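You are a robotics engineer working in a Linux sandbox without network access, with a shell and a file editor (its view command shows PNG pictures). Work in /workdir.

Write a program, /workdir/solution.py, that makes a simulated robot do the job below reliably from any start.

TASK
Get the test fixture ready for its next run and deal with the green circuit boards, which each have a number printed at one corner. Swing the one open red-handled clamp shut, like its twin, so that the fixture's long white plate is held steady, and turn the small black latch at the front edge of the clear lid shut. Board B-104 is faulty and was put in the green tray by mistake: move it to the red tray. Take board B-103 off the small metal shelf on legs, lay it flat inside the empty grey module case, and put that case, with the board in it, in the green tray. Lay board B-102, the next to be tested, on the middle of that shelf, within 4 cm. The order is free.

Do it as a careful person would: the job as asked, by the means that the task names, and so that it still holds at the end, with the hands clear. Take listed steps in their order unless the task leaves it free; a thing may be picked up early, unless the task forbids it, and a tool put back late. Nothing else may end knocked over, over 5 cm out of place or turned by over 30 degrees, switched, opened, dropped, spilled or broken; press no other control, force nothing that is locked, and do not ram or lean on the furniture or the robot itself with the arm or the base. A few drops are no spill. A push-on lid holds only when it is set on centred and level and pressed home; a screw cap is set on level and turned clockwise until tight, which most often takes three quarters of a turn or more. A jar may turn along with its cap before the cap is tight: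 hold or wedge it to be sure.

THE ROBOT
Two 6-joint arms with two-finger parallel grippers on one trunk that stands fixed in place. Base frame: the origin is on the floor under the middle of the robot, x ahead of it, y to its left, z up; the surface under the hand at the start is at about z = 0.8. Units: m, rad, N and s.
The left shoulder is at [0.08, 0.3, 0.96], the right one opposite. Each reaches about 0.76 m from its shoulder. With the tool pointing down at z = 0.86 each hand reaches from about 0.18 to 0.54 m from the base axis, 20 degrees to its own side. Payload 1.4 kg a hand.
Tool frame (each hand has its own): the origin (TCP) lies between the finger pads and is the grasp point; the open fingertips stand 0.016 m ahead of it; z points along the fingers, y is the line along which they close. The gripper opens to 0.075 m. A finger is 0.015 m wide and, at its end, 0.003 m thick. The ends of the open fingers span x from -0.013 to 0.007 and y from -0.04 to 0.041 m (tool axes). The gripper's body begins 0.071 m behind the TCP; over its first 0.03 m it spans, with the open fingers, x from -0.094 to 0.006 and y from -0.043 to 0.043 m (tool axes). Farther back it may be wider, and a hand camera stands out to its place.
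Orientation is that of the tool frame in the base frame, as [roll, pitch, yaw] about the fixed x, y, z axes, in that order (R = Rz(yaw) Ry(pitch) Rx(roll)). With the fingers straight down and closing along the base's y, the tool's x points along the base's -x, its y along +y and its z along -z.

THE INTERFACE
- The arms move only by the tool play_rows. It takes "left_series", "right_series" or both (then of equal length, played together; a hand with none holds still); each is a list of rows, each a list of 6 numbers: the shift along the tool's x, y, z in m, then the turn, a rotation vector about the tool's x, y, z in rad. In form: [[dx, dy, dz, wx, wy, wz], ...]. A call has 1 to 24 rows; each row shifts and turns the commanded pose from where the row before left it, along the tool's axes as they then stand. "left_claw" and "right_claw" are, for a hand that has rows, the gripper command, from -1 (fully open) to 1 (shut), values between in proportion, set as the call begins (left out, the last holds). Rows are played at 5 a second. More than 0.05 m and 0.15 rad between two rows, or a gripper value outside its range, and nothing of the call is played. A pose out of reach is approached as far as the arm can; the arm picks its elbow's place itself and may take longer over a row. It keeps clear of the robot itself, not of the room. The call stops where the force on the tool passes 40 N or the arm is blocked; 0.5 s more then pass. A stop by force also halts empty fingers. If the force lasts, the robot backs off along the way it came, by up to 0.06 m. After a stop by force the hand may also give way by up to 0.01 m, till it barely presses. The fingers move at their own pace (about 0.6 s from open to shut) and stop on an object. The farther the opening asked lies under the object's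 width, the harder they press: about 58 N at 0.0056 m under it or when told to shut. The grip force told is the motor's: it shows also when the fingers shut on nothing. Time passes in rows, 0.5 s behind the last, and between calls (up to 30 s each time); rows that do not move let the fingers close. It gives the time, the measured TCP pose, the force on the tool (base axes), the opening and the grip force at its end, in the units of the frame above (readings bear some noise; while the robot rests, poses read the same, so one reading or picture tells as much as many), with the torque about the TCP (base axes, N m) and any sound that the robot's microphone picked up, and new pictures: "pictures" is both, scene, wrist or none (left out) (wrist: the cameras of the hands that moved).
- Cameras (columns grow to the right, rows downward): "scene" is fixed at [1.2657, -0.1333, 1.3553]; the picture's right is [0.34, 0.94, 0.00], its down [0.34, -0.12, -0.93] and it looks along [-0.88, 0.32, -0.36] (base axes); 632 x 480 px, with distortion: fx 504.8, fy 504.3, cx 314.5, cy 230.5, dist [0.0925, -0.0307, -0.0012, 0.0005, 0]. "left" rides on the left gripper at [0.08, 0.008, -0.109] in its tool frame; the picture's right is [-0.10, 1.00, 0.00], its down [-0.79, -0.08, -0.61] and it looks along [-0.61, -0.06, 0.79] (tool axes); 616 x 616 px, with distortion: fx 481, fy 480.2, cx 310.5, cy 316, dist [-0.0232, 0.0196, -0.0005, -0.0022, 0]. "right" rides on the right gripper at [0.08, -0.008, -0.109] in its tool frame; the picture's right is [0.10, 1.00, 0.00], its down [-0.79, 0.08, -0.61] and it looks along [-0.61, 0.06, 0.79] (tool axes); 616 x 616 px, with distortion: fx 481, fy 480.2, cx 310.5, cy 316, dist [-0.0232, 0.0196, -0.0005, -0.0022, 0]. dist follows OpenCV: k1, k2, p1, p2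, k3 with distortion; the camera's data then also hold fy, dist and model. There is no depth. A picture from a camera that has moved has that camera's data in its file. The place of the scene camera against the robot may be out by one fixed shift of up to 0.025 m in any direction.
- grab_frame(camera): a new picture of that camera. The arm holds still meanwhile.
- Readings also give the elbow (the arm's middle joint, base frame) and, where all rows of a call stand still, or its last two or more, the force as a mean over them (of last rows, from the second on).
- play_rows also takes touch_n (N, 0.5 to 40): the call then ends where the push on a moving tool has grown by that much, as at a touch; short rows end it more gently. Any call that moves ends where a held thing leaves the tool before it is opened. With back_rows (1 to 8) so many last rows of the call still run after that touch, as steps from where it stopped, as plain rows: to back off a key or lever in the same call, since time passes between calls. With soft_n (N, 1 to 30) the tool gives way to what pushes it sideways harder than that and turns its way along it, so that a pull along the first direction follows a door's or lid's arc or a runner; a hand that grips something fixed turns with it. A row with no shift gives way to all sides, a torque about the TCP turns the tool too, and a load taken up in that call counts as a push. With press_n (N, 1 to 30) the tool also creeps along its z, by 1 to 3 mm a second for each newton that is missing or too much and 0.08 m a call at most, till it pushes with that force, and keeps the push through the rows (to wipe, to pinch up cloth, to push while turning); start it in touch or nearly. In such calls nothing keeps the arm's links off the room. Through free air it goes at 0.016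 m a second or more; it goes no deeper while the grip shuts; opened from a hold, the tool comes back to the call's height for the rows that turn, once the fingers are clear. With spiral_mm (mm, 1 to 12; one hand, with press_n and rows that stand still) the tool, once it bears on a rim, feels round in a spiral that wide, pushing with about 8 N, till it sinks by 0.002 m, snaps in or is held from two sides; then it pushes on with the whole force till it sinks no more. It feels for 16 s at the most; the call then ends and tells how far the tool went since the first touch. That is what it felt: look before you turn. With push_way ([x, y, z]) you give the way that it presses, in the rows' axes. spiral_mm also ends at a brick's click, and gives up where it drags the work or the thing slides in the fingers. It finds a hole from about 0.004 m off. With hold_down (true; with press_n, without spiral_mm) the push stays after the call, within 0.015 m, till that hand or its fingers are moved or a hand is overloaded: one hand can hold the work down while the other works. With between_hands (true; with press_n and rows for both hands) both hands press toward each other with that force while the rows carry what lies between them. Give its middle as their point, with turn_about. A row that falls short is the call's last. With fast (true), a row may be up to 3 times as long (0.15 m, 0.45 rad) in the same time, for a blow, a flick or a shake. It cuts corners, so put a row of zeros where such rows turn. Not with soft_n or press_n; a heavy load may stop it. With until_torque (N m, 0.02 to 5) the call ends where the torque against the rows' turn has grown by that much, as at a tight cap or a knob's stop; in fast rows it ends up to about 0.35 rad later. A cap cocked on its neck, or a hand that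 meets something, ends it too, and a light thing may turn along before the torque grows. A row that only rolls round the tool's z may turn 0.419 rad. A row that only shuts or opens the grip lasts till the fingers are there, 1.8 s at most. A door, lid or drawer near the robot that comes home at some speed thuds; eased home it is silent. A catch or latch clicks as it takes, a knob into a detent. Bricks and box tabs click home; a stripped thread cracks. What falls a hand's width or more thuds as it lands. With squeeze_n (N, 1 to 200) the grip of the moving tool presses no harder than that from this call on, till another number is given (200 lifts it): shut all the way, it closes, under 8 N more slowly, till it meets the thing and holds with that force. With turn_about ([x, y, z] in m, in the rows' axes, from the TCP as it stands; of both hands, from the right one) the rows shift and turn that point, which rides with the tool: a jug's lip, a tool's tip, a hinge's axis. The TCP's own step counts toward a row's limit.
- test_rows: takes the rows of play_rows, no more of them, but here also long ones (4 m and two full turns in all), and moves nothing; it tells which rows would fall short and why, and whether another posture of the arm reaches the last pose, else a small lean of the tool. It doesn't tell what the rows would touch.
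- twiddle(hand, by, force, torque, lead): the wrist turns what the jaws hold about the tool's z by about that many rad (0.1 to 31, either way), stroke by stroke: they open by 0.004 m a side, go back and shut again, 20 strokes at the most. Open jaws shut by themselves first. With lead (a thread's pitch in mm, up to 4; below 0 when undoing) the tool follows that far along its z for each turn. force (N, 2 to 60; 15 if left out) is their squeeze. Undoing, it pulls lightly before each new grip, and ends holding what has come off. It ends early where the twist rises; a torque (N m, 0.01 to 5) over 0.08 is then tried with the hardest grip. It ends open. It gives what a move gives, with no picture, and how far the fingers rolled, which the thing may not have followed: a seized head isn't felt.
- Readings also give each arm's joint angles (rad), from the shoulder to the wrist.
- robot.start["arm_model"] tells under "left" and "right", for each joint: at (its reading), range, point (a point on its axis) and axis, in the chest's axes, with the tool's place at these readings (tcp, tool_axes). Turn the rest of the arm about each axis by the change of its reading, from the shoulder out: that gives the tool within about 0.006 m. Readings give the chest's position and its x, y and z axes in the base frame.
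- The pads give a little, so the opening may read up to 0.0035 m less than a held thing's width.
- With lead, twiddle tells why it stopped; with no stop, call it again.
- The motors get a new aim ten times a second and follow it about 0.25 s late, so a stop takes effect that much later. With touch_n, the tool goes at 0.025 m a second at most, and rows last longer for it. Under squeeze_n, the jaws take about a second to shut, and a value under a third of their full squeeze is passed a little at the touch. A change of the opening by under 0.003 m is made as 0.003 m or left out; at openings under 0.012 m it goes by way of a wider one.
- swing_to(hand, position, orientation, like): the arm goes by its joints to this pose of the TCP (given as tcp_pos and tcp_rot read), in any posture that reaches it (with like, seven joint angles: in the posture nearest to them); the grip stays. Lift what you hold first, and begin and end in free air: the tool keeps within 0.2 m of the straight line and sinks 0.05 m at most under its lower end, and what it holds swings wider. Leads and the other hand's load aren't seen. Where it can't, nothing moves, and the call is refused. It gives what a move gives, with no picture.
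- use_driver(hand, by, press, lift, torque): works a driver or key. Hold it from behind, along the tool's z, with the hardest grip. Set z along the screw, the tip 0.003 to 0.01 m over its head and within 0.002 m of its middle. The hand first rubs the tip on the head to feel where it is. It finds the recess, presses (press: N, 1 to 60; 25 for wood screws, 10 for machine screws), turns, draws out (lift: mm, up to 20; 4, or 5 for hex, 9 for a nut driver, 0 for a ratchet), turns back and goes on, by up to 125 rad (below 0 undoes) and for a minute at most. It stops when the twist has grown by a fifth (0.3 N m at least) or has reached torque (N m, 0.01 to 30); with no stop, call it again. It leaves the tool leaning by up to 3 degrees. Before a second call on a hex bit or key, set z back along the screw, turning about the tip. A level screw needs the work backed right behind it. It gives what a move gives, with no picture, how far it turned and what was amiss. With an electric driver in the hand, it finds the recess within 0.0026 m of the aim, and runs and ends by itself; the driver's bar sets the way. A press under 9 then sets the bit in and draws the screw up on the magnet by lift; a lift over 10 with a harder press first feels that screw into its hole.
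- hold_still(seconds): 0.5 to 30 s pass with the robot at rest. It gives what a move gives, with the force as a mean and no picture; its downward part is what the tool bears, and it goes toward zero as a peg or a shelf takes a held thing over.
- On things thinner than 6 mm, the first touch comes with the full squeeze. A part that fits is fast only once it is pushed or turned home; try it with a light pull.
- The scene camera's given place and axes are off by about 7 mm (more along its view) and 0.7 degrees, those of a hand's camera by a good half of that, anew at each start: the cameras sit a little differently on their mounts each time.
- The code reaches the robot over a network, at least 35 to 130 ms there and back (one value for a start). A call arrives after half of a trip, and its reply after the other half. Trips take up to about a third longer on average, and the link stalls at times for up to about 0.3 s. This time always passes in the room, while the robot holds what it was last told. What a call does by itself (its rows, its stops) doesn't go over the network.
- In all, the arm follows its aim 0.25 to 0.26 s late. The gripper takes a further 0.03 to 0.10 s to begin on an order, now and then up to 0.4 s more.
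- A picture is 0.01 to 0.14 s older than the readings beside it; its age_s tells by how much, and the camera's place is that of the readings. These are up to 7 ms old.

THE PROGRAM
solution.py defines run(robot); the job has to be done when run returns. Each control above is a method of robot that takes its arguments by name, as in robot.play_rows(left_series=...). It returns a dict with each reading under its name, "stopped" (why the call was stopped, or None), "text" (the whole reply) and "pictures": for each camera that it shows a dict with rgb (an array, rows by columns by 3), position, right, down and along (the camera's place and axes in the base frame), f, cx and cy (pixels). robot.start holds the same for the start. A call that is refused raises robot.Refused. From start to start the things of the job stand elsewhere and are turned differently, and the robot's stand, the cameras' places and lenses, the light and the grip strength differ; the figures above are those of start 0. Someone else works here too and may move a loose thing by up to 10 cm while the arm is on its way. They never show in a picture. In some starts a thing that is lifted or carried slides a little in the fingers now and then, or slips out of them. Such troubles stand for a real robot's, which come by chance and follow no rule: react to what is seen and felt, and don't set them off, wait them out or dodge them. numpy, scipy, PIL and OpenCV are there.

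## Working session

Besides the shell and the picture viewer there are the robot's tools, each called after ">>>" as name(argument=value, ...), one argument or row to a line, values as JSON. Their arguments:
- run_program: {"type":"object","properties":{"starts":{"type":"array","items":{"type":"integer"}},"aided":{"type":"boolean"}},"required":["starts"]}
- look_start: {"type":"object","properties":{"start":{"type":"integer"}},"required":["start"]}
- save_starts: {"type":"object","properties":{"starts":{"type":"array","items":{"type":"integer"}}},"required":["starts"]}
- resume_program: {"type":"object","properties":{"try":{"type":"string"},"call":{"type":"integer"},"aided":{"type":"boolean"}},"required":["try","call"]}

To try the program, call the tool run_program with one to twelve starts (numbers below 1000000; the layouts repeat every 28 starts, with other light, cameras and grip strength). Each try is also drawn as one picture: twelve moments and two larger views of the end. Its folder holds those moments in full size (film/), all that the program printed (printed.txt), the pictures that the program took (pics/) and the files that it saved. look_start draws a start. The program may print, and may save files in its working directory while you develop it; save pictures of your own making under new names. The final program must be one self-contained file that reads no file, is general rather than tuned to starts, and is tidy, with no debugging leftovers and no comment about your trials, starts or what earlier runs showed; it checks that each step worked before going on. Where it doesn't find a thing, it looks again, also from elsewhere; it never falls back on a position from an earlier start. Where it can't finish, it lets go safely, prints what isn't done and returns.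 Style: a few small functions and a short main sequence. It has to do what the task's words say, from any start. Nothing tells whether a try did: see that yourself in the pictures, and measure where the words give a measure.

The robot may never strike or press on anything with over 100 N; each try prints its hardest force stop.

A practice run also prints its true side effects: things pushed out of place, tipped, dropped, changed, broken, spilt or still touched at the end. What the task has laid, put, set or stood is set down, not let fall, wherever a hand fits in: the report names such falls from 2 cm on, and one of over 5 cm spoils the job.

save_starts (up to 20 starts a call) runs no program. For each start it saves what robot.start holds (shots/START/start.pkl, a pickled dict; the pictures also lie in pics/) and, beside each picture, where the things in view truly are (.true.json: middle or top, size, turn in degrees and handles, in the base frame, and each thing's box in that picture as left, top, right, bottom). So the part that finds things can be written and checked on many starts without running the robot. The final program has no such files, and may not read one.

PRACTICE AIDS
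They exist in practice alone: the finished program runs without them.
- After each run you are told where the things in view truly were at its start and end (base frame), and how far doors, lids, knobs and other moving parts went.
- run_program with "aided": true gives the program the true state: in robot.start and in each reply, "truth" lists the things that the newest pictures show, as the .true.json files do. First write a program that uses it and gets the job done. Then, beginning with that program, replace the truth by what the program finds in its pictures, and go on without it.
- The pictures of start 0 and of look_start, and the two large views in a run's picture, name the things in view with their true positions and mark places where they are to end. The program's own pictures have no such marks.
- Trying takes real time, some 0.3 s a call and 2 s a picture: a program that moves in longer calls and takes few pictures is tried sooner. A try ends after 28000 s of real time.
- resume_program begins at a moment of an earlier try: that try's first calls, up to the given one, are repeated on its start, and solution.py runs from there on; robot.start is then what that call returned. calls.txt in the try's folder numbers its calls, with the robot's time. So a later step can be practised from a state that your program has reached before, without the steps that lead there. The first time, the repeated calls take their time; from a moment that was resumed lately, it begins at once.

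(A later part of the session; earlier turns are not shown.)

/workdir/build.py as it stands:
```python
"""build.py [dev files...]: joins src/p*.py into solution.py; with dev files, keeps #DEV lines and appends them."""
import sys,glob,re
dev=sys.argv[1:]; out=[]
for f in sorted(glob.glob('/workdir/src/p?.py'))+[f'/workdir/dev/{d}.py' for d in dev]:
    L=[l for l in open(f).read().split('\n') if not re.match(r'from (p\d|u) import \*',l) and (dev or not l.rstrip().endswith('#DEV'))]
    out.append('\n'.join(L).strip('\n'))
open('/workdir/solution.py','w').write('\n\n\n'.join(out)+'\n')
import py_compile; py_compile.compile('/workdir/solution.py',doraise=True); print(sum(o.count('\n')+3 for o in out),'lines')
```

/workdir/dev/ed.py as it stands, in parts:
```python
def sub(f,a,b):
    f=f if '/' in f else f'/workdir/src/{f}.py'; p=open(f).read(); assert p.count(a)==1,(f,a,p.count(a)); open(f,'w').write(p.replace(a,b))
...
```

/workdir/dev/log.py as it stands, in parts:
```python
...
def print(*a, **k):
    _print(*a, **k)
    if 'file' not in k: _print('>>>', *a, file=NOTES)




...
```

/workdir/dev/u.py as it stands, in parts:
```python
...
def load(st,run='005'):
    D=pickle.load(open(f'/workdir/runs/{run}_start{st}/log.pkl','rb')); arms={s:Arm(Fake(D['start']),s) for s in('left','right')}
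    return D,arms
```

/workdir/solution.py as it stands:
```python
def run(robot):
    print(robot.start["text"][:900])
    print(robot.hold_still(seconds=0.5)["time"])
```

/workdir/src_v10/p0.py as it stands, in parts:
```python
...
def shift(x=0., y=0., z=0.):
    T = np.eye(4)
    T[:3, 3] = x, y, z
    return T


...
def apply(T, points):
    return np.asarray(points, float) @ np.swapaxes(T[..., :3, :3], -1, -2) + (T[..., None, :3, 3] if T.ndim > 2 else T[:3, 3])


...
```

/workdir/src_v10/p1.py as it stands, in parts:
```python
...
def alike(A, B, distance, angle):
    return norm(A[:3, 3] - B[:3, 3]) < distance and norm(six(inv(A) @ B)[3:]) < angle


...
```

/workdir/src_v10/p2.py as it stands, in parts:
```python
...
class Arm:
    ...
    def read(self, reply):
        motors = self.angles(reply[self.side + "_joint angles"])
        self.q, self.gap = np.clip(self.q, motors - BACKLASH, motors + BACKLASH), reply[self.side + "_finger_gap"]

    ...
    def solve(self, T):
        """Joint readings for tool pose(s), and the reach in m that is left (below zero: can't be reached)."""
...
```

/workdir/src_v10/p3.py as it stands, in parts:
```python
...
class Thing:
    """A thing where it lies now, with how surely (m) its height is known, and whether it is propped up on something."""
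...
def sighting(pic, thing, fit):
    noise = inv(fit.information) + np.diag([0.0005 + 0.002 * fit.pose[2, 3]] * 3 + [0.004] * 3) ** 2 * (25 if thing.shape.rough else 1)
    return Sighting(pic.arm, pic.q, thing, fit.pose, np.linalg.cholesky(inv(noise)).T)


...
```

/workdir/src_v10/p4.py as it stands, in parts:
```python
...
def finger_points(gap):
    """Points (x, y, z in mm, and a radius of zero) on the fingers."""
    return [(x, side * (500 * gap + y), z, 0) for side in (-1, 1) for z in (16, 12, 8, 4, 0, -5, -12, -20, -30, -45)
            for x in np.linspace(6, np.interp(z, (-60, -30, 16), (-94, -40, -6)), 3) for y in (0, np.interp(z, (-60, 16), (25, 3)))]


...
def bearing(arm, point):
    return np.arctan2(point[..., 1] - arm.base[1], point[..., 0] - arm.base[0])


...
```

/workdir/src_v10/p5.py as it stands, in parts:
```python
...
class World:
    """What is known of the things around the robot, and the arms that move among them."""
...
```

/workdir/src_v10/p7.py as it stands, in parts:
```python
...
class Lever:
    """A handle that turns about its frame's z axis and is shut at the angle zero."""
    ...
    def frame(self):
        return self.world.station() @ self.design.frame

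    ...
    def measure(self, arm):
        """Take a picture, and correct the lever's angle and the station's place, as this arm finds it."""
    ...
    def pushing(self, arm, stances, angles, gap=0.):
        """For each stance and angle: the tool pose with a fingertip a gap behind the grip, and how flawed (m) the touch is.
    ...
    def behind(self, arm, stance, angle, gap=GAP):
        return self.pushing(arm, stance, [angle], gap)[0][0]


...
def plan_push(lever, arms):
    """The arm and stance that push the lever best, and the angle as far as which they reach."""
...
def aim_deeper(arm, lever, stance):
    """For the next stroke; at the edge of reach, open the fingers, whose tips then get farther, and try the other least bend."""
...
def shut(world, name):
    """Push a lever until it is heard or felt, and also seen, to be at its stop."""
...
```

>>> resume_program(
  try="054_start367",
  call=217,
  aided=true,
)

```text
start 367: the program ran to its end; ended at 404 s after 1 calls; force stops 0; side effects: none; picture: runs/056_start367/film.png
truly, at the start (base frame, m): console-side clamp lever middle [0.78, -0.009, 0.932], turned to 58.0 degrees (shut 0.0, open 58.0); lid latch middle [0.677, -0.466, 0.936], turned to 90.0 degrees (shut 0.0, open 90.0); circuit board middle [0.4, -0.43, 0.813], turned 90.0 degrees; circuit board middle [0.621, -0.197, 0.97], turned 179.0 degrees; grey module case middle [0.425, -0.211, 0.807], turned -28.0 degrees; green tray top [0.4, -0.43, 0.803], turned 90.0 degrees; circuit board middle [0.265, -0.228, 0.809], turned -57.0 degrees; pick-off shelf top [0.59, -0.174, 0.961], turned 90.0 degrees; reset button middle [0.505, 0.325, 0.867], slid to -0.0 (shut 0.0, open 0.004); start button middle [0.505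, 0.365, 0.867], slid to -0.0 (shut 0.0, open 0.004); emergency stop button middle [0.51, 0.235, 0.886], slid to 0.0 (shut 0.0, open 0.008); module cover middle [0.32, 0.4, 0.818], turned 90.0 degrees; pass tray middle [0.4, -0.43, 0.811], turned 90.0 degrees; electronics module middle [0.312, 0.4, 0.81], turned 90.0 degrees; tester mode dial middle [0.575, 0.3, 0.869], turned to 0.0 degrees (shut 0.0, open 60.0); flash button middle [0.502, 0.148, 0.835], slid to -0.0 (shut 0.0, open 0.004)
truly, at the end (base frame, m): console-side clamp lever middle [0.78, -0.055, 0.955], turned to 1.8 degrees (shut 0.0, open 58.0); lid latch middle [0.677, -0.466, 0.936], turned to 90.0 degrees (shut 0.0, open 90.0); circuit board middle [0.396, -0.432, 0.815], turned -150.0 degrees; grey module case middle [0.403, -0.429, 0.811], turned -60.0 degrees; green tray top [0.4, -0.43, 0.803], turned 90.0 degrees; circuit board middle [0.265, -0.228, 0.809], turned -57.0 degrees; pick-off shelf top [0.59, -0.174, 0.961], turned 90.0 degrees; console-side clamp arm middle [0.78, -0.077, 0.915], turned to 0.2 degrees (shut 0.0, open 90.0); programming lead middle [0.622, 0.023, 0.813]; module cover middle [0.57, -0.015, 0.818], turned 93.0 degrees; air regulator knob middle [0.84, 0.136, 0.928], turned to 225.0 degrees (shut 0.0, open 270.0); electronics module middle [0.562, -0.015, 0.81], turned 93.0 degrees; air valve lever middle [0.82, 0.184, 0.933], turned to 0.0 degrees (shut 0.0, open 90.0); programming plug middle [0.5, 0.095, 0.847], turned 90.0 degrees; pass tray middle [0.4, -0.43, 0.811], turned 90.0 degrees; emergency stop button middle [0.51, 0.235, 0.886], slid to 0.0 (shut 0.0, open 0.008)
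truly, parts that move: console-side clamp lever turns from 0 (shut) to 58 (open) degrees: 58 at the start, 0.6 to 58 on the way, 1.8 at the end; lid latch turns from 0 (shut) to 90 (open) degrees: 90 at the start, 90 to 90 on the way, 90 at the end; reset button slides from 0 (shut) to 4 (open) mm: -0 at the start, -0 to -0 on the way, -0 at the end; start button slides from 0 (shut) to 4 (open) mm: -0 at the start, -0 to -0 on the way, -0 at the end; emergency stop button slides from 0 (shut) to 8 (open) mm: 0 at the start, 0 to 0 on the way, 0 at the end; tester mode dial turns from 0 (shut) to 60 (open) degrees: 0 at the start, 0 to 0 on the way, 0 at the end; flash button slides from 0 (shut) to 4 (open) mm: -0 at the start, -0 to -0 on the way, -0 at the end; press lever turns from 0 (shut) to 100 (open) degrees: -0 at the start, -0 to -0 on the way, -0 at the end
time: 402.6
left_tcp_pos: [0.7037, 0.0123, 0.9494]
left_tcp_rot: [1.694, -0.232, 0.853]
left_wrist_force: [5.3, -2.9, -2.9]
left_mean force: [7.59, -3.79, -2.96]
left_ft_torque: [0.06, 0.05, 0.02]
left_finger_gap: 0.0
left_gripper_force: 36.3
left_joint angles: [0.415, 1.014, 0.0, 1.34, -0.66, 1.3, -1.838]
left_elbow: [0.2829, 0.2009, 1.0991]
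right_tcp_pos: [0.229, -0.4164, 1.031]
right_tcp_rot: [-3.14, 0.295, 2.559]
right_wrist_force: [-0.1, 0.1, -0.1]
right_mean force: [0.59, -0.26, 0.15]
right_ft_torque: [-0.02, -0.04, 0.03]
right_finger_gap: 0.0169
right_gripper_force: 0.1
right_joint angles: [-0.602, -0.333, 0.0, 1.887, 1.293, 1.567, -0.017]
right_elbow: [0.0051, -0.2621, 1.209]
left joints allow a turn about the tool's z of: [0.175, -3.84]
chest position: [-0.0001, 0.0002, 0.9599]
chest axes: [[1.0, 0.0, 0.0], [0.0, 1.0, 0.0], [0.0, 0.0, 1.0]]
403.6
```

```bash
cd /workdir && grep -n "look#6[3-9]\|#6[5-9]" runs/055_start367/notes.txt | cut -c1-200; cat > dev/res3.py <<'E'
import pickle
RUN, IDX = '055_start367', 68
def restored(robot):
    D = pickle.load(open(f'/workdir/runs/{RUN}/log.pkl', 'rb')); L = D['log'][:IDX + 1]
    class F: start = D['start']
    world = World(F); spy = Spy(robot)
    for arm in world.arms:
        l = [k for k in L if k['side'] == arm.side and 'errors' in k][-1]
        arm.robot, arm.errors, arm.mount = spy, l['errors'], l['mount']
    world.things = {n: Thing(SHAPES[s], T) for n, (s, T) in [k for k in L if 'things' in k][-1]['things'].items()}
    world.sightings = []
    for k in L:
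        for n, f in (k.get('fits') or {}).items():
            if n in world.things and n in ('shelf', 'green tray', 'red tray', 'B-102') and alike(k['things'][n][1], world.things[n].pose, .006, .05):
                class P: arm = [a for a in world.arms if a.side == k['side']][0]; q = k['q']
                world.sightings.append(sighting(P, world.things[n], Fit(*f)))
    r = spy.hold_still(seconds=0.5)
    for arm in world.arms: arm.read(r)
    world.busy = [a for a in world.arms if a.side == L[-1]['side']]
    return world, L[-1], spy
_init = Lever.__init__
def init(self, world, name):
    _init(self, world, name)
    self.pushed, self.angle = True, 2 * DEG
    arm = world.arms[0]
    aim_deeper(arm, self, np.array([-12, 84, 105, 11.5]) * DEG + (bearing(arm, self.frame[:3, 3]), 0, 0, 0))
    self.measure(arm)
Lever.__init__ = init
def run(robot):
    world, l, spy = restored(robot)
    try: print(shut(world, 'clamp'))
    finally: pickle.dump(dict(log=LOG, trace=TRACE, start=pickle.load(open(f'/workdir/runs/{RUN}/log.pkl', 'rb'))['start']), open('log.pkl', 'wb'))
E
python3 build.py log res3
```

```text
139:[192] look#63 r case | case 0.77/0.65[-9.2 -3.9  1. ]0.3
140:[194] look#64 r green tray | green tray 0.49/0.43[-8.6 -2.6  0. ]-0.2 | case 0.70/0.72[-9.2 -2.9  0.3]0.3
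145:[202] lever clamp 0.668 58 [-0.3 -1.8 -4.4] #67 TRUE 58.0 err [-4.   7.8 -4. ]
147:[206] lever clamp 0.529 58 [-0.4 -2.2  4.1] #68 TRUE 58.0 err [-4.4  5.6  0.1]
172:[233] lever clamp 0.627 0 [-0.1  4.3  2.6] #69 TRUE -0.0 err [-4.5  9.9  2.7]
1527 lines
```

>>> resume_program(
  try="054_start367",
  call=217,
  aided=true,
)

```text
start 367: the program ran to its end; ended at 786 s after 159 calls; force stops 1, the hardest at 41 N; side effects: none; picture: runs/057_start367/film.png
truly, at the start (base frame, m): console-side clamp lever middle [0.78, -0.009, 0.932], turned to 58.0 degrees (shut 0.0, open 58.0); lid latch middle [0.677, -0.466, 0.936], turned to 90.0 degrees (shut 0.0, open 90.0); circuit board middle [0.4, -0.43, 0.813], turned 90.0 degrees; circuit board middle [0.621, -0.197, 0.97], turned 179.0 degrees; grey module case middle [0.425, -0.211, 0.807], turned -28.0 degrees; green tray top [0.4, -0.43, 0.803], turned 90.0 degrees; circuit board middle [0.265, -0.228, 0.809], turned -57.0 degrees; pick-off shelf top [0.59, -0.174, 0.961], turned 90.0 degrees; reset button middle [0.505, 0.325, 0.867], slid to -0.0 (shut 0.0, open 0.004); start button middle [0.505, 0.365, 0.867], slid to -0.0 (shut 0.0, open 0.004); emergency stop button middle [0.51, 0.235, 0.886], slid to 0.0 (shut 0.0, open 0.008); module cover middle [0.32, 0.4, 0.818], turned 90.0 degrees; pass tray middle [0.4, -0.43, 0.811], turned 90.0 degrees; electronics module middle [0.312, 0.4, 0.81], turned 90.0 degrees; tester mode dial middle [0.575, 0.3, 0.869], turned to 0.0 degrees (shut 0.0, open 60.0); flash button middle [0.502, 0.148, 0.835], slid to -0.0 (shut 0.0, open 0.004)
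truly, at the end (base frame, m): console-side clamp lever middle [0.78, -0.055, 0.955], turned to 1.8 degrees (shut 0.0, open 58.0); lid latch middle [0.677, -0.466, 0.936], turned to 90.0 degrees (shut 0.0, open 90.0); circuit board middle [0.396, -0.432, 0.815], turned -150.0 degrees; grey module case middle [0.403, -0.429, 0.811], turned -60.0 degrees; green tray top [0.4, -0.43, 0.803], turned 90.0 degrees; circuit board middle [0.265, -0.228, 0.809], turned -57.0 degrees; pick-off shelf top [0.59, -0.174, 0.961], turned 90.0 degrees; console-side clamp arm middle [0.78, -0.077, 0.915], turned to 0.2 degrees (shut 0.0, open 90.0); programming lead middle [0.622, 0.023, 0.813]; air regulator knob middle [0.84, 0.136, 0.928], turned to 225.0 degrees (shut 0.0, open 270.0); module cover middle [0.57, -0.015, 0.818], turned 93.0 degrees; electronics module middle [0.562, -0.015, 0.81], turned 93.0 degrees; module cover middle [0.32, 0.55, 0.818], turned 90.0 degrees; air valve lever middle [0.82, 0.184, 0.933], turned to 0.0 degrees (shut 0.0, open 90.0); electronics module middle [0.312, 0.55, 0.81], turned 90.0 degrees; circuit board middle [0.792, -0.323, 0.909], turned 90.0 degrees
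truly, parts that move: console-side clamp lever turns from 0 (shut) to 58 (open) degrees: 58 at the start, 1.7 to 58 on the way, 1.8 at the end; lid latch turns from 0 (shut) to 90 (open) degrees: 90 at the start, 90 to 90 on the way, 90 at the end; reset button slides from 0 (shut) to 4 (open) mm: -0 at the start, -0 to -0 on the way, -0 at the end; start button slides from 0 (shut) to 4 (open) mm: -0 at the start, -0 to -0 on the way, -0 at the end; emergency stop button slides from 0 (shut) to 8 (open) mm: 0 at the start, 0 to 0 on the way, 0 at the end; tester mode dial turns from 0 (shut) to 60 (open) degrees: 0 at the start, 0 to 0 on the way, 0 at the end; flash button slides from 0 (shut) to 4 (open) mm: -0 at the start, -0 to -0 on the way, -0 at the end; console-side clamp arm turns from 0 (shut) to 90 (open) degrees: 0.2 at the start, 0.2 to 87.7 on the way, 0.2 at the end
clamp: stopped in row 11 (right hand): the arm was blocked (hand on something outside); the commanded pose is now the measured one
clamp: stopped in row 9 (right hand): the arm was blocked (hand on something outside); the commanded pose is now the measured one
clamp: something holds the hand back
clamp: stopped in row 11 (right hand): the arm was blocked (hand on something outside); the commanded pose is now the measured one
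clamp: something holds the hand back
clamp: stopped in row 2 (right hand): the force on the tool passed its limit at 41 N (the readings are from after the stop); the commanded pose is now the measured one
clamp: something holds the hand back
False
```

```bash
cd /workdir && cut -c1-260 runs/057_start367/notes.txt | head -90; ls runs/057_start367/film
```

```text
[1] REACH 0.38
[2] lever clamp 0.555 2 [1.9 4.8 2.5] #0 TRUE 1.8 err [-5.3 16.5  2.6]
[2] push option left 12.8 [-12.  102.   75.   11.5] [2.9 2.5 2.5 2.1] [21.7 16.9 15.7] [13.8 17.3 17.9 20.9]
[2] push option right 9.54 [-6.  90.  30.  11.5] [2.8 3.3 3.4 3.6] [12.  10.1  8.8] [11.9  8.   6.9  4.1]
[7] shelf view 0.59/0.62 0.56/0.62 0.46/0.50 [  0.3 -16.4  -1.6] [  1.4 -16.5  -2.5] [  -1.5 -147.4   -1.5]
[9] shelf view 0.63/0.62 0.63/0.62 0.59/0.62 [  0.8 -10.1   0.5] [  0.7 -10.1   0.6] [ 1.2 -9.9  0.1]
[11] lever clamp 0.708 2 [ 4.1 -4.3  2.5] #3 TRUE 1.8 err [-2.2  1.6  3. ]
[12] push option right 5.91 [ 0.  90.  30.  11.5] [3.8 4.2 5.2 7.5] [11.1  9.8  8.6] [3. 0. 0. 0.]
[15] lever clamp 0.598 2 [-1.  -0.3  1.6] #4 TRUE 1.8 err [-3.2  1.4  4.6]
[15] push option right 5.54 [-6.  90.  45.   5.7] [3.8 4.9 5.6 8. ] [10.9  9.7  9. ] [2.3 0.  0.  0. ]
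[18] settle [-21.6  39.  -18.8] [-1.6  8.7  1. ]
[19] STOPPED time: 450.0
left_tcp_pos: [0.2341, 0.4141, 1.0343]
left_tcp_rot: [-3.096, 0.292, -2.481]
left_wrist_force: [-0.2, 1.0, -0.3]
left_mean force: [1.29, 0.77, 0.93]
left_ft_torque: [-0.06, 0.01, 0.0]
left_finger_gap: 0.0
left_gripper_force: 35.9
left_joint angles: [-0.618, -0.319, 0.0, 1.866, 1.304, 1.538, 0.042]
left_elbow: [0.0089, 0.2632, 1.2109]
right_tcp_pos: [0.7482, 0.0212, 0.9867]
right_tcp_ro
>>> clamp: stopped in row 11 (right hand): the arm was blocked (hand on something outside); the commanded pose is now the measured one
[20] push option left 16.8 [-12.  102.   75.   11.5] [ 1.9  1.4  1.3 -2.1] [21.9 20.3 19. ] [21.5 25.3 26.  26. ]
[20] push option right 5.53 [-6.  90.  45.   5.7] [3.8 4.9 5.6 8. ] [10.9  9.7  9. ] [2.3 0.  0.  0. ]
[22] shelf view 0.57/0.62 0.57/0.62 0.56/0.62 [-0.3  1.7  0.7] [-0.3  1.7  0.7] [ 0.8  1.6 -0.3]
[24] shelf view 0.72/0.75 0.72/0.75 0.72/0.75 0.70/0.75 0.62/0.35 [-0.1 -2.8  2.8] [-0.1 -2.8  2.8] [-0.1 -2.8  2.8] [ 0.3 -2.3  2.2] [  23.8 -129.6    2.1]
[26] lever clamp 0.665 50 [ 2.2 -0.3  1.6] #7 TRUE 51.8 err [-3.4 -2.5  2.2]
[26] push option right 8.72 [-6. 90. 45.  0.] [ 1.5  3.2  8.5 11. ] [17.5 10.8  8.9] [21.8  9.   0.   0. ]
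[28] lever clamp 0.599 50 [-2.2  2.1  0.2] #8 TRUE 51.8 err [-5.5 -0.4  2.4]
[28] push option right 8.27 [-6. 90. 45.  0.] [ 1.6  3.3  9.9 12.4] [16.4 10.4  8.9] [20.7  7.7  0.   0. ]
[31] settle [-1.6 -1.  -4.6] [ 0.1 -0.2 -0. ]
[32] settle [-2.1 -0.6  4. ] [ 0.1  0.1 -0.1]
[33] settle [-1.9  0.4  6.9] [-0.6 -0.2  0.1]
[34] settle [ -1.4  -1.5 -26.4] [ 1.6  1.1 -0.5]
[35] stroke [27.5  2.6 -1.1] 0
[36] stroke [20.6 -1.  -4.8] 0
[37] stroke [24.6 -8.7 -7.8] 0
[38] STOPPED time: 495.8
left_tcp_pos: [0.2339, 0.4142, 1.0342]
left_tcp_rot: [-3.096, 0.291, -2.48]
left_wrist_force: [0.2, 0.8, 0.5]
left_mean force: [0.2, -0.55, 0.29]
left_ft_torque: [-0.02, 0.0, 0.03]
left_finger_gap: 0.0
left_gripper_force: 36.6
left_joint angles: [-0.618, -0.319, 0.0, 1.866, 1.302, 1.538, 0.042]
left_elbow: [0.009, 0.2639, 1.2112]
right_tcp_pos: [0.7577, 0.0161, 0.9724]
right_tcp_rot: [
>>> clamp: stopped in row 9 (right hand): the arm was blocked (hand on something outside); the commanded pose is now the measured one
[39] push option left 12.2 [-18.   96.  105.   11.5] [4.1 3.3 1.7 0.8] [11.5 22.1 18.1] [ 0.   9.7 23.3 26. ]
[39] push option right 8.27 [-6. 90. 45.  0.] [ 1.6  3.3  9.9 12.4] [16.4 10.4  8.9] [20.7  7.7  0.   0. ]
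[41] shelf view 0.60/0.62 0.60/0.62 0.57/0.62 [-0.1  1.5 -0.2] [-0.1  1.5 -0.2] [ 1.1  1.5 -1.2]
[43] shelf view 0.72/0.75 0.72/0.75 0.72/0.75 0.70/0.75 [-0.6 -0.1  1. ] [-0.7 -0.2  1.1] [-0.7 -0.2  1.1] [-0.3  0.3  0.5]
[45] lever clamp 0.695 40 [ 2.3 -1.1  2.8] #11 TRUE 39.3 err [-2.9 -4.6  3.4]
[45] push option right 7.72 [-6. 90. 45.  0.] [ 2.2  3.4  8.7 11.2] [16.3 10.9  9. ] [17.2  6.2  0.   0. ]
[47] lever clamp 0.625 38 [-2.6  6.8 -1.7] #12 TRUE 39.3 err [-5.4  2.2  1.7]
[47] push option right 7.55 [-6. 90. 45.  0.] [ 2.2  3.5  9.2 11.8] [14.5 10.1  9. ] [16.2  5.4  0.   0. ]
[50] settle [-3.   1.1  0.7] [-0.1  0.2  0. ]
[51] settle [-2.9  1.2  0.3] [-0.1  0.2  0.1]
[52] settle [-2.  -0.1  0.4] [-0.1  0.2 -0.1]
[53] settle [-1.5  0.1 -0.9] [-0.1  0.1 -0.1]
[54] stroke [ -0.1 -11.3  -6.5] 0
[55] stroke [-11.3  -2.5  -2.5] 0
[56] stroke [ -6.8 -13.   -4.2] 0
[57] stroke [-12.3  -8.   -6. ] 0
[58] stroke [-12.7 -12.1  -5.9] 0
[59] stroke [31.2 50.6 14.5] 0
[60] lean [-1.9  9.6  4. ] 0 [-0.8 -3.8  7.5] 0
[61] lean [-2.4  2.9  2.1] 0 [  0.4   2.5 -11. ] 0
[62] lean [-1.   1.6  0.4] 0 [-1.9  1.1 -3.5] 0
[63] lean [-0.2 -1.1  0.5] 1.08 [-0.   2.7 -9.6] 0
[64] lean [ 4.1 -0.9 -0.1] 1.98 [-0.5  3.2 -9. ] 0
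[65] lean [ 1.4  0.7 -0.5] 1.98 [-1.2  2.5 -9.8] 0
[66] lean [-4.   0.5 -0.3] 1.98 [ 0.4 -3.6  7.3] 0
[67] lean [ 2.7  0.5 -0.1] 1.98 [ 0.8 -3.2  7.9] 0
[68] lean [1.1 0.3 0. ] 1.98 [-0.2 -5.9 13.1] 0
[69] settle [  5.9 -18.8  -1.2] [ 2.1 -2.  -0.1]
[70] settle [  6.7 -16.6  -2.6] [ 2.1 -1.9 -0.5]
[71] settle [  6.2 -16.4  -0.4] [ 2.1 -1.7 -0.8]
[72] settle [-20.   44.    1.6] [-4.9  4.4  0.7]
[73] settle [-4.9 12.7  2. ] [-1.6  1.4  0.8]
[74] settle [-0.9  0.6  0.6] [-0.3  0.2  0.1]
[76] lever clamp 0.4 44 [-2.2 -5.3  1.7] #13 TRUE 45.6 err [-7.7 -3.1  3.4]
[76] push option left 14.7 [-12.  102.   90.   11.5] [3.6 2.6 0.8 0.1] [15.3 26.5  9.9] [ 6.2 17.  31.3 34.4]
[76] push option right 10.4 [ 0. 90. 30.  0.] [1.6 3.1 5.5 7.9] [10.9  9.1  8.3] [22.  10.4  0.   0. ]
[76] push option right 10.4 [ 0. 90. 30.  0.] [1.6 3.1 5.5 7.9] [10.9  9.1  8.3] [22.  10.4  0.   0. ]
[78] lever clamp 0.618 46 [ 0.3  0.4 -0.5] #14 TRUE 45.6 err [-7.3 -2.7  2.9]
00_397s.png
01_420s.png
02_443s.png
03_493s.png
04_519s.png
05_548s.png
06_580s.png
07_614s.png
08_647s.png
09_720s.png
10_759s.png
11_786s.png
```

```bash
cd /workdir && python3 -c "
import cv2,numpy as np
fs=['runs/057_start367/film/02_443s.png','runs/057_start367/film/03_493s.png','runs/057_start367/film/05_548s.png','runs/054_start367/film/08_518s.png']
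ims=[cv2.imread(f) for f in fs]; print(ims[0].shape)
ims=[cv2.resize(i[90:420,230:600],None,fx=1.7,fy=1.7) for i in ims]
cv2.imwrite('v/a.png',np.vstack([np.hstack(ims[:2]),np.hstack(ims[2:])]))"; cat > dev/t115.py <<'E'
import pickle,numpy as np
np.set_printoptions(precision=3,suppress=True,linewidth=200)
D=pickle.load(open('/workdir/runs/057_start367/log.pkl','rb'))
for t in D['trace']:
    if t['n'] in (16,17,18,19,20,29,30,31,33,34,35,59): print(t['n'],t['side'],len(t['path']),'\n from',t['path'][0],'\n to  ',t['path'][-1],'\n got ',t['q'],t['stopped'],t['text'])
print(D['start']['arm_model']['right']['range'])
E
./py dev/t115.py
```

```text
(400, 640, 3)
16 right 4 
 from [ 0.351  0.843  1.3   -0.572  0.021  0.515] 
 to   [ 0.362  0.843  1.305 -0.591  0.129  0.772] 
 got  [ 0.361  0.845  1.309 -0.602  0.138  0.773] False ["right joints allow a turn about the tool's z of: [1.222, -2.793]"]
17 right 14 
 from [ 0.361  0.845  1.309 -0.602  0.138  0.773] 
 to   [ 0.364  1.165  0.731 -0.34   0.132  0.772] 
 got  [ 0.399  1.157  0.737 -0.3    0.105  0.784] False ["right joints allow a turn about the tool's z of: [1.222, -2.793]"]
18 right 14 
 from [ 0.399  1.157  0.737 -0.3    0.105  0.784] 
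 to   [ 0.364  1.286  0.498 -0.227  0.131  0.772] 
 got  [ 0.401  1.292  0.48  -0.129  0.04   0.799] False ["right joints allow a turn about the tool's z of: [1.222, -0.349]"]
19 right 10 
 from [ 0.401  1.292  0.48  -0.129  0.04   0.799] 
 to   [ 0.364  1.286  0.498 -0.227  0.131  0.772] 
 got  [ 0.401  1.237  0.611 -0.192  0.019  0.81 ] stopped in row 11 (right hand): the arm was blocked (hand on something outside); the commanded pose is now the measured one ["right joints allow a turn about the tool's z of: [1.222, -2.793]", 'stops so far: 1', 'stopped in row 11 (right hand): the arm was blocked (hand on something outside); the commanded pose is now the measured one']
20 right 16 
 from [ 0.401  1.237  0.611 -0.192  0.019  0.81 ] 
 to   [ 0.383  0.831  1.317 -0.491  0.001  0.808] 
 got  [ 0.386  0.822  1.328 -0.532  0.035  0.794] False ["right joints allow a turn about the tool's z of: [1.222, -2.793]", 'stops so far: 1']
29 right 2 
 from [ 0.487  0.922  1.281 -0.66   0.26   0.745] 
 to   [ 0.487  0.91   1.295 -0.66   0.246  0.755] 
 got  [ 0.487  0.922  1.279 -0.66   0.244  0.763] False ["right joints allow a turn about the tool's z of: [1.222, -2.793]", 'stops so far: 1']
30 right 14 
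 from [ 0.487  0.922  1.279 -0.66   0.244  0.763] 
 to   [ 0.477  1.225  0.719 -0.4    0.235  0.756] 
 got  [ 0.475  1.232  0.716 -0.401  0.237  0.752] False ["right joints allow a turn about the tool's z of: [1.222, -1.222]", 'stops so far: 1']
31 right 14 
 from [ 0.475  1.232  0.716 -0.401  0.237  0.752] 
 to   [ 0.474  1.34   0.498 -0.292  0.233  0.755] 
 got  [ 0.475  1.349  0.497 -0.302  0.237  0.754] False ["right joints allow a turn about the tool's z of: [1.222, -0.349]", 'stops so far: 1']
33 right 2 
 from [ 0.475  1.344  0.469 -0.265  0.234  0.754] 
 to   [ 0.474  1.34   0.498 -0.292  0.233  0.755] 
 got  [ 0.475  1.347  0.464 -0.276  0.229  0.754] False ["right joints allow a turn about the tool's z of: [1.222, -0.349]", 'stops so far: 1']
34 right 3 
 from [ 0.475  1.347  0.464 -0.276  0.229  0.754] 
 to   [ 0.474  1.34   0.498 -0.292  0.233  0.755] 
 got  [ 0.475  1.375  0.497 -0.293  0.24   0.754] False ["right joints allow a turn about the tool's z of: [1.222, -0.349]", 'stops so far: 1']
35 right 6 
 from [ 0.475  1.375  0.497 -0.293  0.24   0.754] 
 to   [ 0.452  1.339  0.498 -0.292  0.21   0.754] 
 got  [ 0.452  1.365  0.518 -0.3    0.222  0.754] False ["right joints allow a turn about the tool's z of: [1.222, -0.524]", 'stops so far: 1']
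59 right 7 
 from [ 0.377  1.255  0.553 -0.29   0.094  0.754] 
 to   [ 0.35   1.233  0.625 -0.315  0.104  0.751] 
 got  [ 0.299  1.243  0.648 -0.267  0.18   0.723] False ["right joints allow a turn about the tool's z of: [1.222, -1.047]", 'stops so far: 2']
[[-2.58309, 3.01942], [-1.53589, 2.05949], [0.0, 0.0], [0.03491, 3.05433], [-1.53589, 1.53589], [0.03491, 3.10669], [-2.05949, 2.05949]]
```

View /workdir/v/a.png

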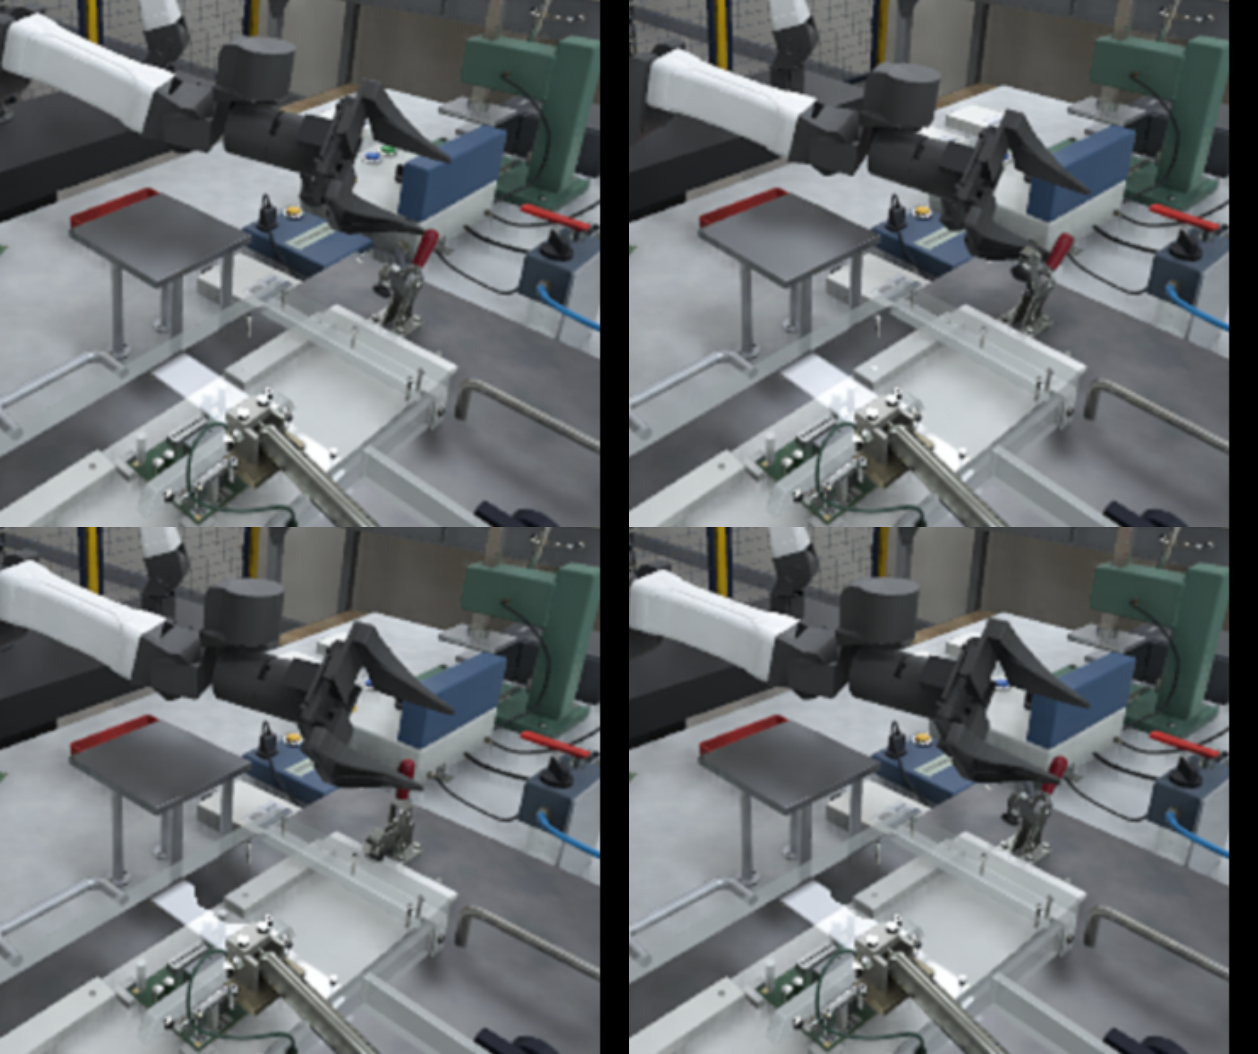

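```bash
cd /workdir && cat py; cat dev/ed.py; sed -n 60,125p src/p7.py; cat > dev/t116.py <<'E'
import sys,pickle,importlib.util,subprocess
import numpy as np
subprocess.run(['python3','/workdir/build.py'])
spec=importlib.util.spec_from_file_location('S','/workdir/solution.py'); S=importlib.util.module_from_spec(spec); spec.loader.exec_module(S)
globals().update({k:v for k,v in vars(S).items() if not k.startswith('__')})
np.set_printoptions(precision=1,suppress=True,linewidth=200)
D=pickle.load(open('/workdir/runs/055_start367/log.pkl','rb'))
class F: start=D['start']
def make(dx,dy):
    w=World(F)
    for arm in w.arms:
        l=[k for k in D['log'] if k['side']==arm.side and 'errors' in k][-1]; arm.mount=l['mount']
    w.things={'shelf':Thing(SHELF,shift(.59+dx,.215+dy,SHELF_TOP))}
    return w
if __name__=='__main__':
    w=make(0,-.4); L=Lever(w,'clamp'); L.opening=.075; L.surplus=.021; arm=w.arms[1]
    st=np.array([-6,90,45,5.7])*DEG+(bearing(arm,L.frame[:3,3]),0,0,0)
    T=L.behind(arm,st,0)
    P=np.array(finger_points(.075))[:60,:3]
    Q=apply(inv(L.frame)@T,P/1000)*1000
    print('finger points in the lever frame (handle: x 55..93, y -13..3.3, z -8..8)')
    for p,q in zip(P,Q):
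        if p[2] in (16,8,0,-5) and p[1]<-38: print(p,q)
E
./py dev/t116.py
```

```text
#!/bin/bash
cd /workdir; OMP_NUM_THREADS=1 OPENBLAS_NUM_THREADS=1 python3 -W ignore "$@"
def sub(f,a,b):
    f=f if '/' in f else f'/workdir/src/{f}.py'; p=open(f).read(); assert p.count(a)==1,(f,a,p.count(a)); open(f,'w').write(p.replace(a,b))
def cut(f,a,b,new):
    f=f if '/' in f else f'/workdir/src/{f}.py'; p=open(f).read(); i=p.index(a); j=p.index(b,i) if b else len(p); open(f,'w').write(p[:i]+new+p[j:])

    def pushing(self, arm, stances, angles, gap=0.):
        """For each stance and angle: the tool pose with a fingertip a gap behind the grip, and how flawed (m) the touch is.

        A stance is the tool's azimuth, tilt and roll at the stop, and how much less it tilts for each radian that the lever is open.
        """
        (azimuth, tilt, roll, easing), angles = np.moveaxis(stances[..., None], -2, 0), np.array(angles)
        frames, (x, y, z), (end, top) = self.frame @ turn(2, angles), self.design.contact, self.design.corner
        local = at((0, 0, 0), inv(frames) @ aim(azimuth, tilt - easing * angles, roll))
        finger = np.array([OPEN_FINGERTIP] if self.opening else finger_points(0))[:, :3]
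        points, tip = apply(local, finger), finger[:, 2] == 16
        x = x + self.design.flare * np.sin(angles) - points[..., tip, 0].mean(-1)
        z = z - 1000 * self.surplus - points[..., tip, 2].min(-1)
        lead = np.where((points[..., 0] < end - x[..., None]) & (points[..., 2] < top - z[..., None]) | tip, points[..., 1], np.inf).min(-1)
        level = frames[:, :3, 1] * (1, 1, 0)
        behind = pose(level * (gap / (level ** 2).sum(1))[:, None])
        poses = behind @ frames @ at(np.stack([x, y - lead, z], -1) / 1000, local)
        short = np.clip(0.004 - arm.solve(poses)[1], 0, self.surplus + 0.005)
        return pose(short[..., None] * self.frame[:3, 2]) @ poses, short + (points[..., tip, 1].min(-1) - lead) / 1000

    def behind(self, arm, stance, angle, gap=GAP):
        return self.pushing(arm, stance, [angle], gap)[0][0]


def drawn_back(T):
    return T @ shift(-0.015, 0, -0.07)


def plan_push(lever, arms):
    """The arm and stance that push the lever best, and the angle as far as which they reach."""
    grid = np.array(list(product(np.arange(-42, 43, 6) * DEG, np.arange(30, 103, 6) * DEG, np.arange(-105, 106, 15) * DEG, (0, 0.1, 0.2))))
    angles, world, options = np.linspace(lever.angle, 0, 6), lever.world, []
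    for arm, batch in product(arms, np.array_split(grid, 15)):
        stances = batch + (bearing(arm, lever.frame[:3, 3]), 0, 0, 0)
        poses, flaw = lever.pushing(arm, stances, np.r_[angles[0], angles, 0], np.r_[GAP, 0 * angles, -lever.design.surplus / 2])
        (q, reach), room = arm.solve(poses), world.obstacles(arm, lever.name).room(arm, poses, lever.opening, sag=0.008)
        fine = np.logical_and.accumulate((room > 0.001) & (world.obstacles(arm).room(arm, drawn_back(poses[:, :1]), lever.opening) > MARGIN), 1)
        cost = np.where(fine, 0.08 / (reach.clip(0) + 0.008) + 0.02 / np.minimum(room, 0.02) + 350 * flaw, 35).mean(1)
        cost += 3 * poses[:, -1, :3, 2] @ lever.frame[:3, 2] + 0.2 * norm(q[:, 0] - arm.q, axis=1)
        cost += sum(penalty * (norm(stances - stance, axis=1) < 0.4) for stance, penalty in lever.failed)
        best = cost.argmin()
        options.append((cost[best], arm, stances[best], angles[fine[best, 1:-1]]))
        plan_push.dbg = [*getattr(plan_push, 'dbg', [])[:len(options) - 1], (arm.side, cost[best], batch[best] / DEG, reach[best, [0, 3, 6, 7]] * 1000, np.maximum(room[best, [0, 3, 6]] * 1000, -99), flaw[best, [0, 3, 6, 7]] * 1000)]  #DEV
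    [note("push option", *min((d for d in plan_push.dbg if d[0] == a.side), key=lambda d: d[1])) for a in arms]  #DEV
    _, arm, stance, reached = min(options, key=lambda option: option[0])
    if len(reached) < 2:
        raise Trouble("it is out of reach")
    return arm, stance, reached[-1]


def push(arm, lever, stance, end):
    """Lead the fingertip along the lever's arc, as far as the angle end."""
    for T in lever.pushing(arm, stance, np.linspace(lever.angle, end, 2 + int((lever.angle - end) / 0.15)))[0]:
        arm.go(T, 0.006)
        note("stroke", (T - arm.tool())[:3, 3] @ lever.frame[:3, :3] * 1000, arm.clicks)  #DEV
        if (arm.tool() - T)[:3, 3] @ lever.frame[:3, 1] > 0.016:
            lever.failed.append((stance, 2))
            raise Trouble("something holds the hand back")


def press_home(arm, lever, stance, clicks):
    """Lean on the lever at its stop; returns whether that stop is felt."""
    lean = 0
    for gap in -0.004, -0.008, -0.011, *[-0.014] * 6:
        T, enough = lever.behind(arm, stance, 0, gap), lever.design.lean * (0.2 if arm.clicks > clicks else 1)
        arm.go(T, 0.006)
1356 lines
finger points in the lever frame (handle: x 55..93, y -13..3.3, z -8..8)
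[  6.  -40.5  16. ] [ 73.   11.3 -18.5]
[  0.  -40.5  16. ] [ 77.2   7.2 -19.5]
[ -6.  -40.5  16. ] [ 81.5   3.  -20.4]
[  6.  -42.8   8. ] [ 71.4   7.9 -11.1]
[ -3.  -42.8   8. ] [ 77.7   1.8 -12.5]
[-11.9 -42.8   8. ] [ 84.   -4.4 -13.9]
[  6.  -45.1   0. ] [69.7  4.5 -3.6]
[ -5.9 -45.1   0. ] [78.1 -3.7 -5.5]
[-17.8 -45.1   0. ] [ 86.6 -11.9  -7.4]
[  6.  -46.6  -5. ] [68.7  2.4  1. ]
[ -7.8 -46.6  -5. ] [78.4 -7.  -1.2]
[-21.5 -46.6  -5. ] [ 88.2 -16.5  -3.3]
```

```bash
cd /workdir && cat > dev/e8.py <<'E'
from ed import sub
sub('p7','''        finger = np.array([OPEN_FINGERTIP] if self.opening else finger_points(0))[:, :3]
''','''        finger = np.array([point[:3] for point in finger_points(self.opening) if point[1] < 0 or not self.opening])
''')
sub('p7','GAP, OPEN_FINGERTIP = 0.008, (6, -40.5, 16)','GAP = 0.008')
E
PYTHONPATH=dev python3 dev/e8.py; cat > dev/t117.py <<'E'
from t116 import *
import sys
from multiprocessing import Pool
def one(a):
    dx,dy,opening,bend,ai,angle=a
    w=make(dx,dy); L=Lever(w,'clamp'); L.opening=opening; L.angle=angle*DEG; arm=w.arms[ai]; arm.least_bend=bend
    try: _,st,end=plan_push(L,[arm])
    except Trouble: return a,None
    poses,flaw=L.pushing(arm,st,[L.angle,0],0.)
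    P=np.array([p[:3] for p in finger_points(opening) if (p[1]<0 or not opening) and p[2]==16])/1000
    depth=[-apply(inv(L.frame)@T,P)[:,2].min()*1000 for T in poses]
    return a,f"stance {(st-(bearing(arm,L.frame[:3,3]),0,0,0))/DEG} end {end/DEG:.0f} depth {np.array(depth)} flaw {flaw*1000} reach {arm.solve(poses)[1]*1000} zdir {poses[-1,:3,2]@L.frame[:3,:3]*10}"
if __name__=='__main__':
    jobs=[(dx,dy,o,b,ai,ang) for dx,dy in ((0,-.4),(0,-.3),(.05,-.15),(0,-.2)) for ang in (58,2) for ai in (0,1) for o in (0,.075) for b in (.26,) if not (ai==1 and dy>-.25)]
    for a,r in Pool(4).map(one,jobs): print(a,r)
E
nproc; PYTHONPATH=dev ./py dev/t117.py
```

```text
2
1356 linesTraceback (most recent call last):
  File "/workdir/dev/t117.py", line 1, in <module>
    from t116 import *
  File "/workdir/dev/t116.py", line 4, in <module>
    spec=importlib.util.spec_from_file_location('S','/workdir/solution.py'); S=importlib.util.module_from_spec(spec); spec.loader.exec_module(S)
                                                                                                                      ~~~~~~~~~~~~~~~~~~~~~~~^^^
  File "/workdir/solution.py", line 11, in <module>
    import cv2
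ModuleNotFoundError: No module named 'cv2'
```

```bash
cd /workdir && grep -n "finger = np" src/p7.py; ./py dev/t117.py
```

```text
69:        finger = np.array([point[:3] for point in finger_points(self.opening) if point[1] < 0 or not self.opening])
1356 lines
(0, -0.4, 0, 0.26, 0, 58) stance [-12.   84.  105.   11.5] end 0 depth [15.  -1.5] flaw [ 2.8 16.6] reach [4.1 2.3] zdir [-1.  -6.1 -7.8]
(0, -0.4, 0.075, 0.26, 0, 58) stance [-12.   96.   90.   11.5] end 0 depth [15.   1.5] flaw [ 0.5 13.5] reach [7.7 2.6] zdir [ 1.  -6.1 -7.8]
(0, -0.4, 0, 0.26, 1, 58) None
(0, -0.4, 0.075, 0.26, 1, 58) None
(0, -0.4, 0, 0.26, 0, 2) stance [-12.   96.   60.   11.5] end 0 depth [ 0.5 -0.6] flaw [14.5 15.6] reach [2.6 2.5] zdir [ 1.  -6.1 -7.8]
(0, -0.4, 0.075, 0.26, 0, 2) stance [-18.   96.  105.    5.7] end 0 depth [3.8 2.7] flaw [11.2 12.3] reach [3.  2.9] zdir [ 1.  -6.9 -7.1]
(0, -0.4, 0, 0.26, 1, 2) stance [   6.   72. -105.    0.] end 0 depth [11.6 12.5] flaw [11.5 10.5] reach [3.7 3.8] zdir [-3.1  4.  -8.6]
(0, -0.4, 0.075, 0.26, 1, 2) stance [-30.  90.  75.   0.] end 0 depth [6.5 7.6] flaw [15.4 14.4] reach [3.1 3.2] zdir [ 0.  -1.9 -9.8]
(0, -0.3, 0, 0.26, 0, 58) stance [-18.   84.   90.   11.5] end 0 depth [15. 15.] flaw [4.2 0. ] reach [27. 22.] zdir [-1.  -6.  -7.9]
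(0, -0.3, 0.075, 0.26, 0, 58) stance [-18.   90.   90.    5.7] end 0 depth [15. 15.] flaw [0.6 0. ] reach [34. 22.] zdir [ 0.  -6.1 -7.9]
(0, -0.3, 0, 0.26, 1, 58) None
(0, -0.3, 0.075, 0.26, 1, 58) None
(0, -0.3, 0, 0.26, 0, 2) stance [-18.   96.   60.   11.5] end 0 depth [15. 15.] flaw [0.1 0.1] reach [24.6 23.9] zdir [ 1.  -6.  -7.9]
(0, -0.3, 0.075, 0.26, 0, 2) stance [-18.  96.  75.   0.] end 0 depth [15. 15.] flaw [0.2 0.2] reach [23.6 22.9] zdir [ 1.  -6.  -7.9]
(0, -0.3, 0, 0.26, 1, 2) None
(0, -0.3, 0.075, 0.26, 1, 2) None
(0.05, -0.15, 0, 0.26, 0, 58) stance [  12.   78. -105.    0.] end 0 depth [15.  12.6] flaw [6.5 4.9] reach [7.7 4. ] zdir [-2.1  0.7 -9.8]
(0.05, -0.15, 0.075, 0.26, 0, 58) stance [  0.  102.   45.    5.7] end 0 depth [15. 15.] flaw [6.6 7. ] reach [11.8 10. ] zdir [ 2.1 -1.3 -9.7]
(0.05, -0.15, 0, 0.26, 0, 2) stance [-18.   96.   60.   11.5] end 0 depth [15. 15.] flaw [2.2 2.2] reach [7.6 7.4] zdir [ 1.  -4.3 -9. ]
(0.05, -0.15, 0.075, 0.26, 0, 2) stance [-12.  102.   60.   11.5] end 0 depth [15. 15.] flaw [3.2 3.2] reach [8.7 8.6] zdir [ 2.1 -3.3 -9.2]
(0, -0.2, 0, 0.26, 0, 58) stance [-24.   78.   90.    5.7] end 0 depth [15. 15.] flaw [4.3 0.5] reach [27.7 36.9] zdir [-2.1 -5.8 -7.9]
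(0, -0.2, 0.075, 0.26, 0, 58) stance [-24.  84.  90.   0.] end 0 depth [15. 15.] flaw [0.8 0.1] reach [41.5 35.3] zdir [-1.  -5.9 -8. ]
(0, -0.2, 0, 0.26, 0, 2) stance [-24.   96.   60.   11.5] end 0 depth [15. 15.] flaw [0.3 0.3] reach [45.3 45. ] zdir [ 1.  -5.9 -8. ]
(0, -0.2, 0.075, 0.26, 0, 2) stance [-24.  96.  75.   0.] end 0 depth [15. 15.] flaw [0.4 0.5] reach [43.4 43.1] zdir [ 1.  -5.9 -8. ]
```

```bash
cd /workdir && python3 build.py log res3
```

```text
1527 lines
```

>>> resume_program(
  try="054_start367",
  call=217,
  aided=true,
)

```text
start 367: the program ran to its end; ended at 764 s after 191 calls; force stops 0; side effects: none; picture: runs/058_start367/film.png
truly, at the start (base frame, m): console-side clamp lever middle [0.78, -0.009, 0.932], turned to 58.0 degrees (shut 0.0, open 58.0); lid latch middle [0.677, -0.466, 0.936], turned to 90.0 degrees (shut 0.0, open 90.0); circuit board middle [0.4, -0.43, 0.813], turned 90.0 degrees; circuit board middle [0.621, -0.197, 0.97], turned 179.0 degrees; grey module case middle [0.425, -0.211, 0.807], turned -28.0 degrees; green tray top [0.4, -0.43, 0.803], turned 90.0 degrees; circuit board middle [0.265, -0.228, 0.809], turned -57.0 degrees; pick-off shelf top [0.59, -0.174, 0.961], turned 90.0 degrees; reset button middle [0.505, 0.325, 0.867], slid to -0.0 (shut 0.0, open 0.004); start button middle [0.505, 0.365, 0.867], slid to -0.0 (shut 0.0, open 0.004); emergency stop button middle [0.51, 0.235, 0.886], slid to 0.0 (shut 0.0, open 0.008); module cover middle [0.32, 0.4, 0.818], turned 90.0 degrees; pass tray middle [0.4, -0.43, 0.811], turned 90.0 degrees; electronics module middle [0.312, 0.4, 0.81], turned 90.0 degrees; tester mode dial middle [0.575, 0.3, 0.869], turned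 to 0.0 degrees (shut 0.0, open 60.0); flash button middle [0.502, 0.148, 0.835], slid to -0.0 (shut 0.0, open 0.004)
truly, at the end (base frame, m): console-side clamp lever middle [0.78, -0.057, 0.955], turned to -0.0 degrees (shut 0.0, open 58.0); lid latch middle [0.677, -0.466, 0.936], turned to 90.0 degrees (shut 0.0, open 90.0); circuit board middle [0.396, -0.432, 0.815], turned -150.0 degrees; grey module case middle [0.403, -0.429, 0.811], turned -60.0 degrees; green tray top [0.4, -0.43, 0.803], turned 90.0 degrees; circuit board middle [0.265, -0.228, 0.809], turned -57.0 degrees; pick-off shelf top [0.59, -0.174, 0.961], turned 90.0 degrees; console-side clamp arm middle [0.78, -0.077, 0.915], turned to 0.0 degrees (shut 0.0, open 90.0); air regulator knob middle [0.84, 0.136, 0.928], turned to 225.0 degrees (shut 0.0, open 270.0); air valve lever middle [0.82, 0.184, 0.933], turned to 0.0 degrees (shut 0.0, open 90.0); programming lead middle [0.622, 0.023, 0.813]; module cover middle [0.57, -0.015, 0.818], turned 93.0 degrees; electronics module middle [0.562, -0.015, 0.81], turned 93.0 degrees; programming plug middle [0.5, 0.095, 0.847], turned 90.0 degrees; pass tray middle [0.4, -0.43, 0.811], turned 90.0 degrees; flash button middle [0.502, 0.148, 0.835], slid to -0.0 (shut 0.0, open 0.004)
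truly, parts that move: console-side clamp lever turns from 0 (shut) to 58 (open) degrees: 58 at the start, -0 to 58 on the way, -0 at the end; lid latch turns from 0 (shut) to 90 (open) degrees: 90 at the start, 90 to 90 on the way, 90 at the end; reset button slides from 0 (shut) to 4 (open) mm: -0 at the start, -0 to -0 on the way, -0 at the end; start button slides from 0 (shut) to 4 (open) mm: -0 at the start, -0 to -0 on the way, -0 at the end; emergency stop button slides from 0 (shut) to 8 (open) mm: 0 at the start, 0 to 0 on the way, 0 at the end; tester mode dial turns from 0 (shut) to 60 (open) degrees: 0 at the start, 0 to 0 on the way, 0 at the end; flash button slides from 0 (shut) to 4 (open) mm: -0 at the start, -0 to -0 on the way, -0 at the end; console-side clamp arm turns from 0 (shut) to 90 (open) degrees: 0.2 at the start, 0 to 0.2 on the way, 0 at the end
False
```

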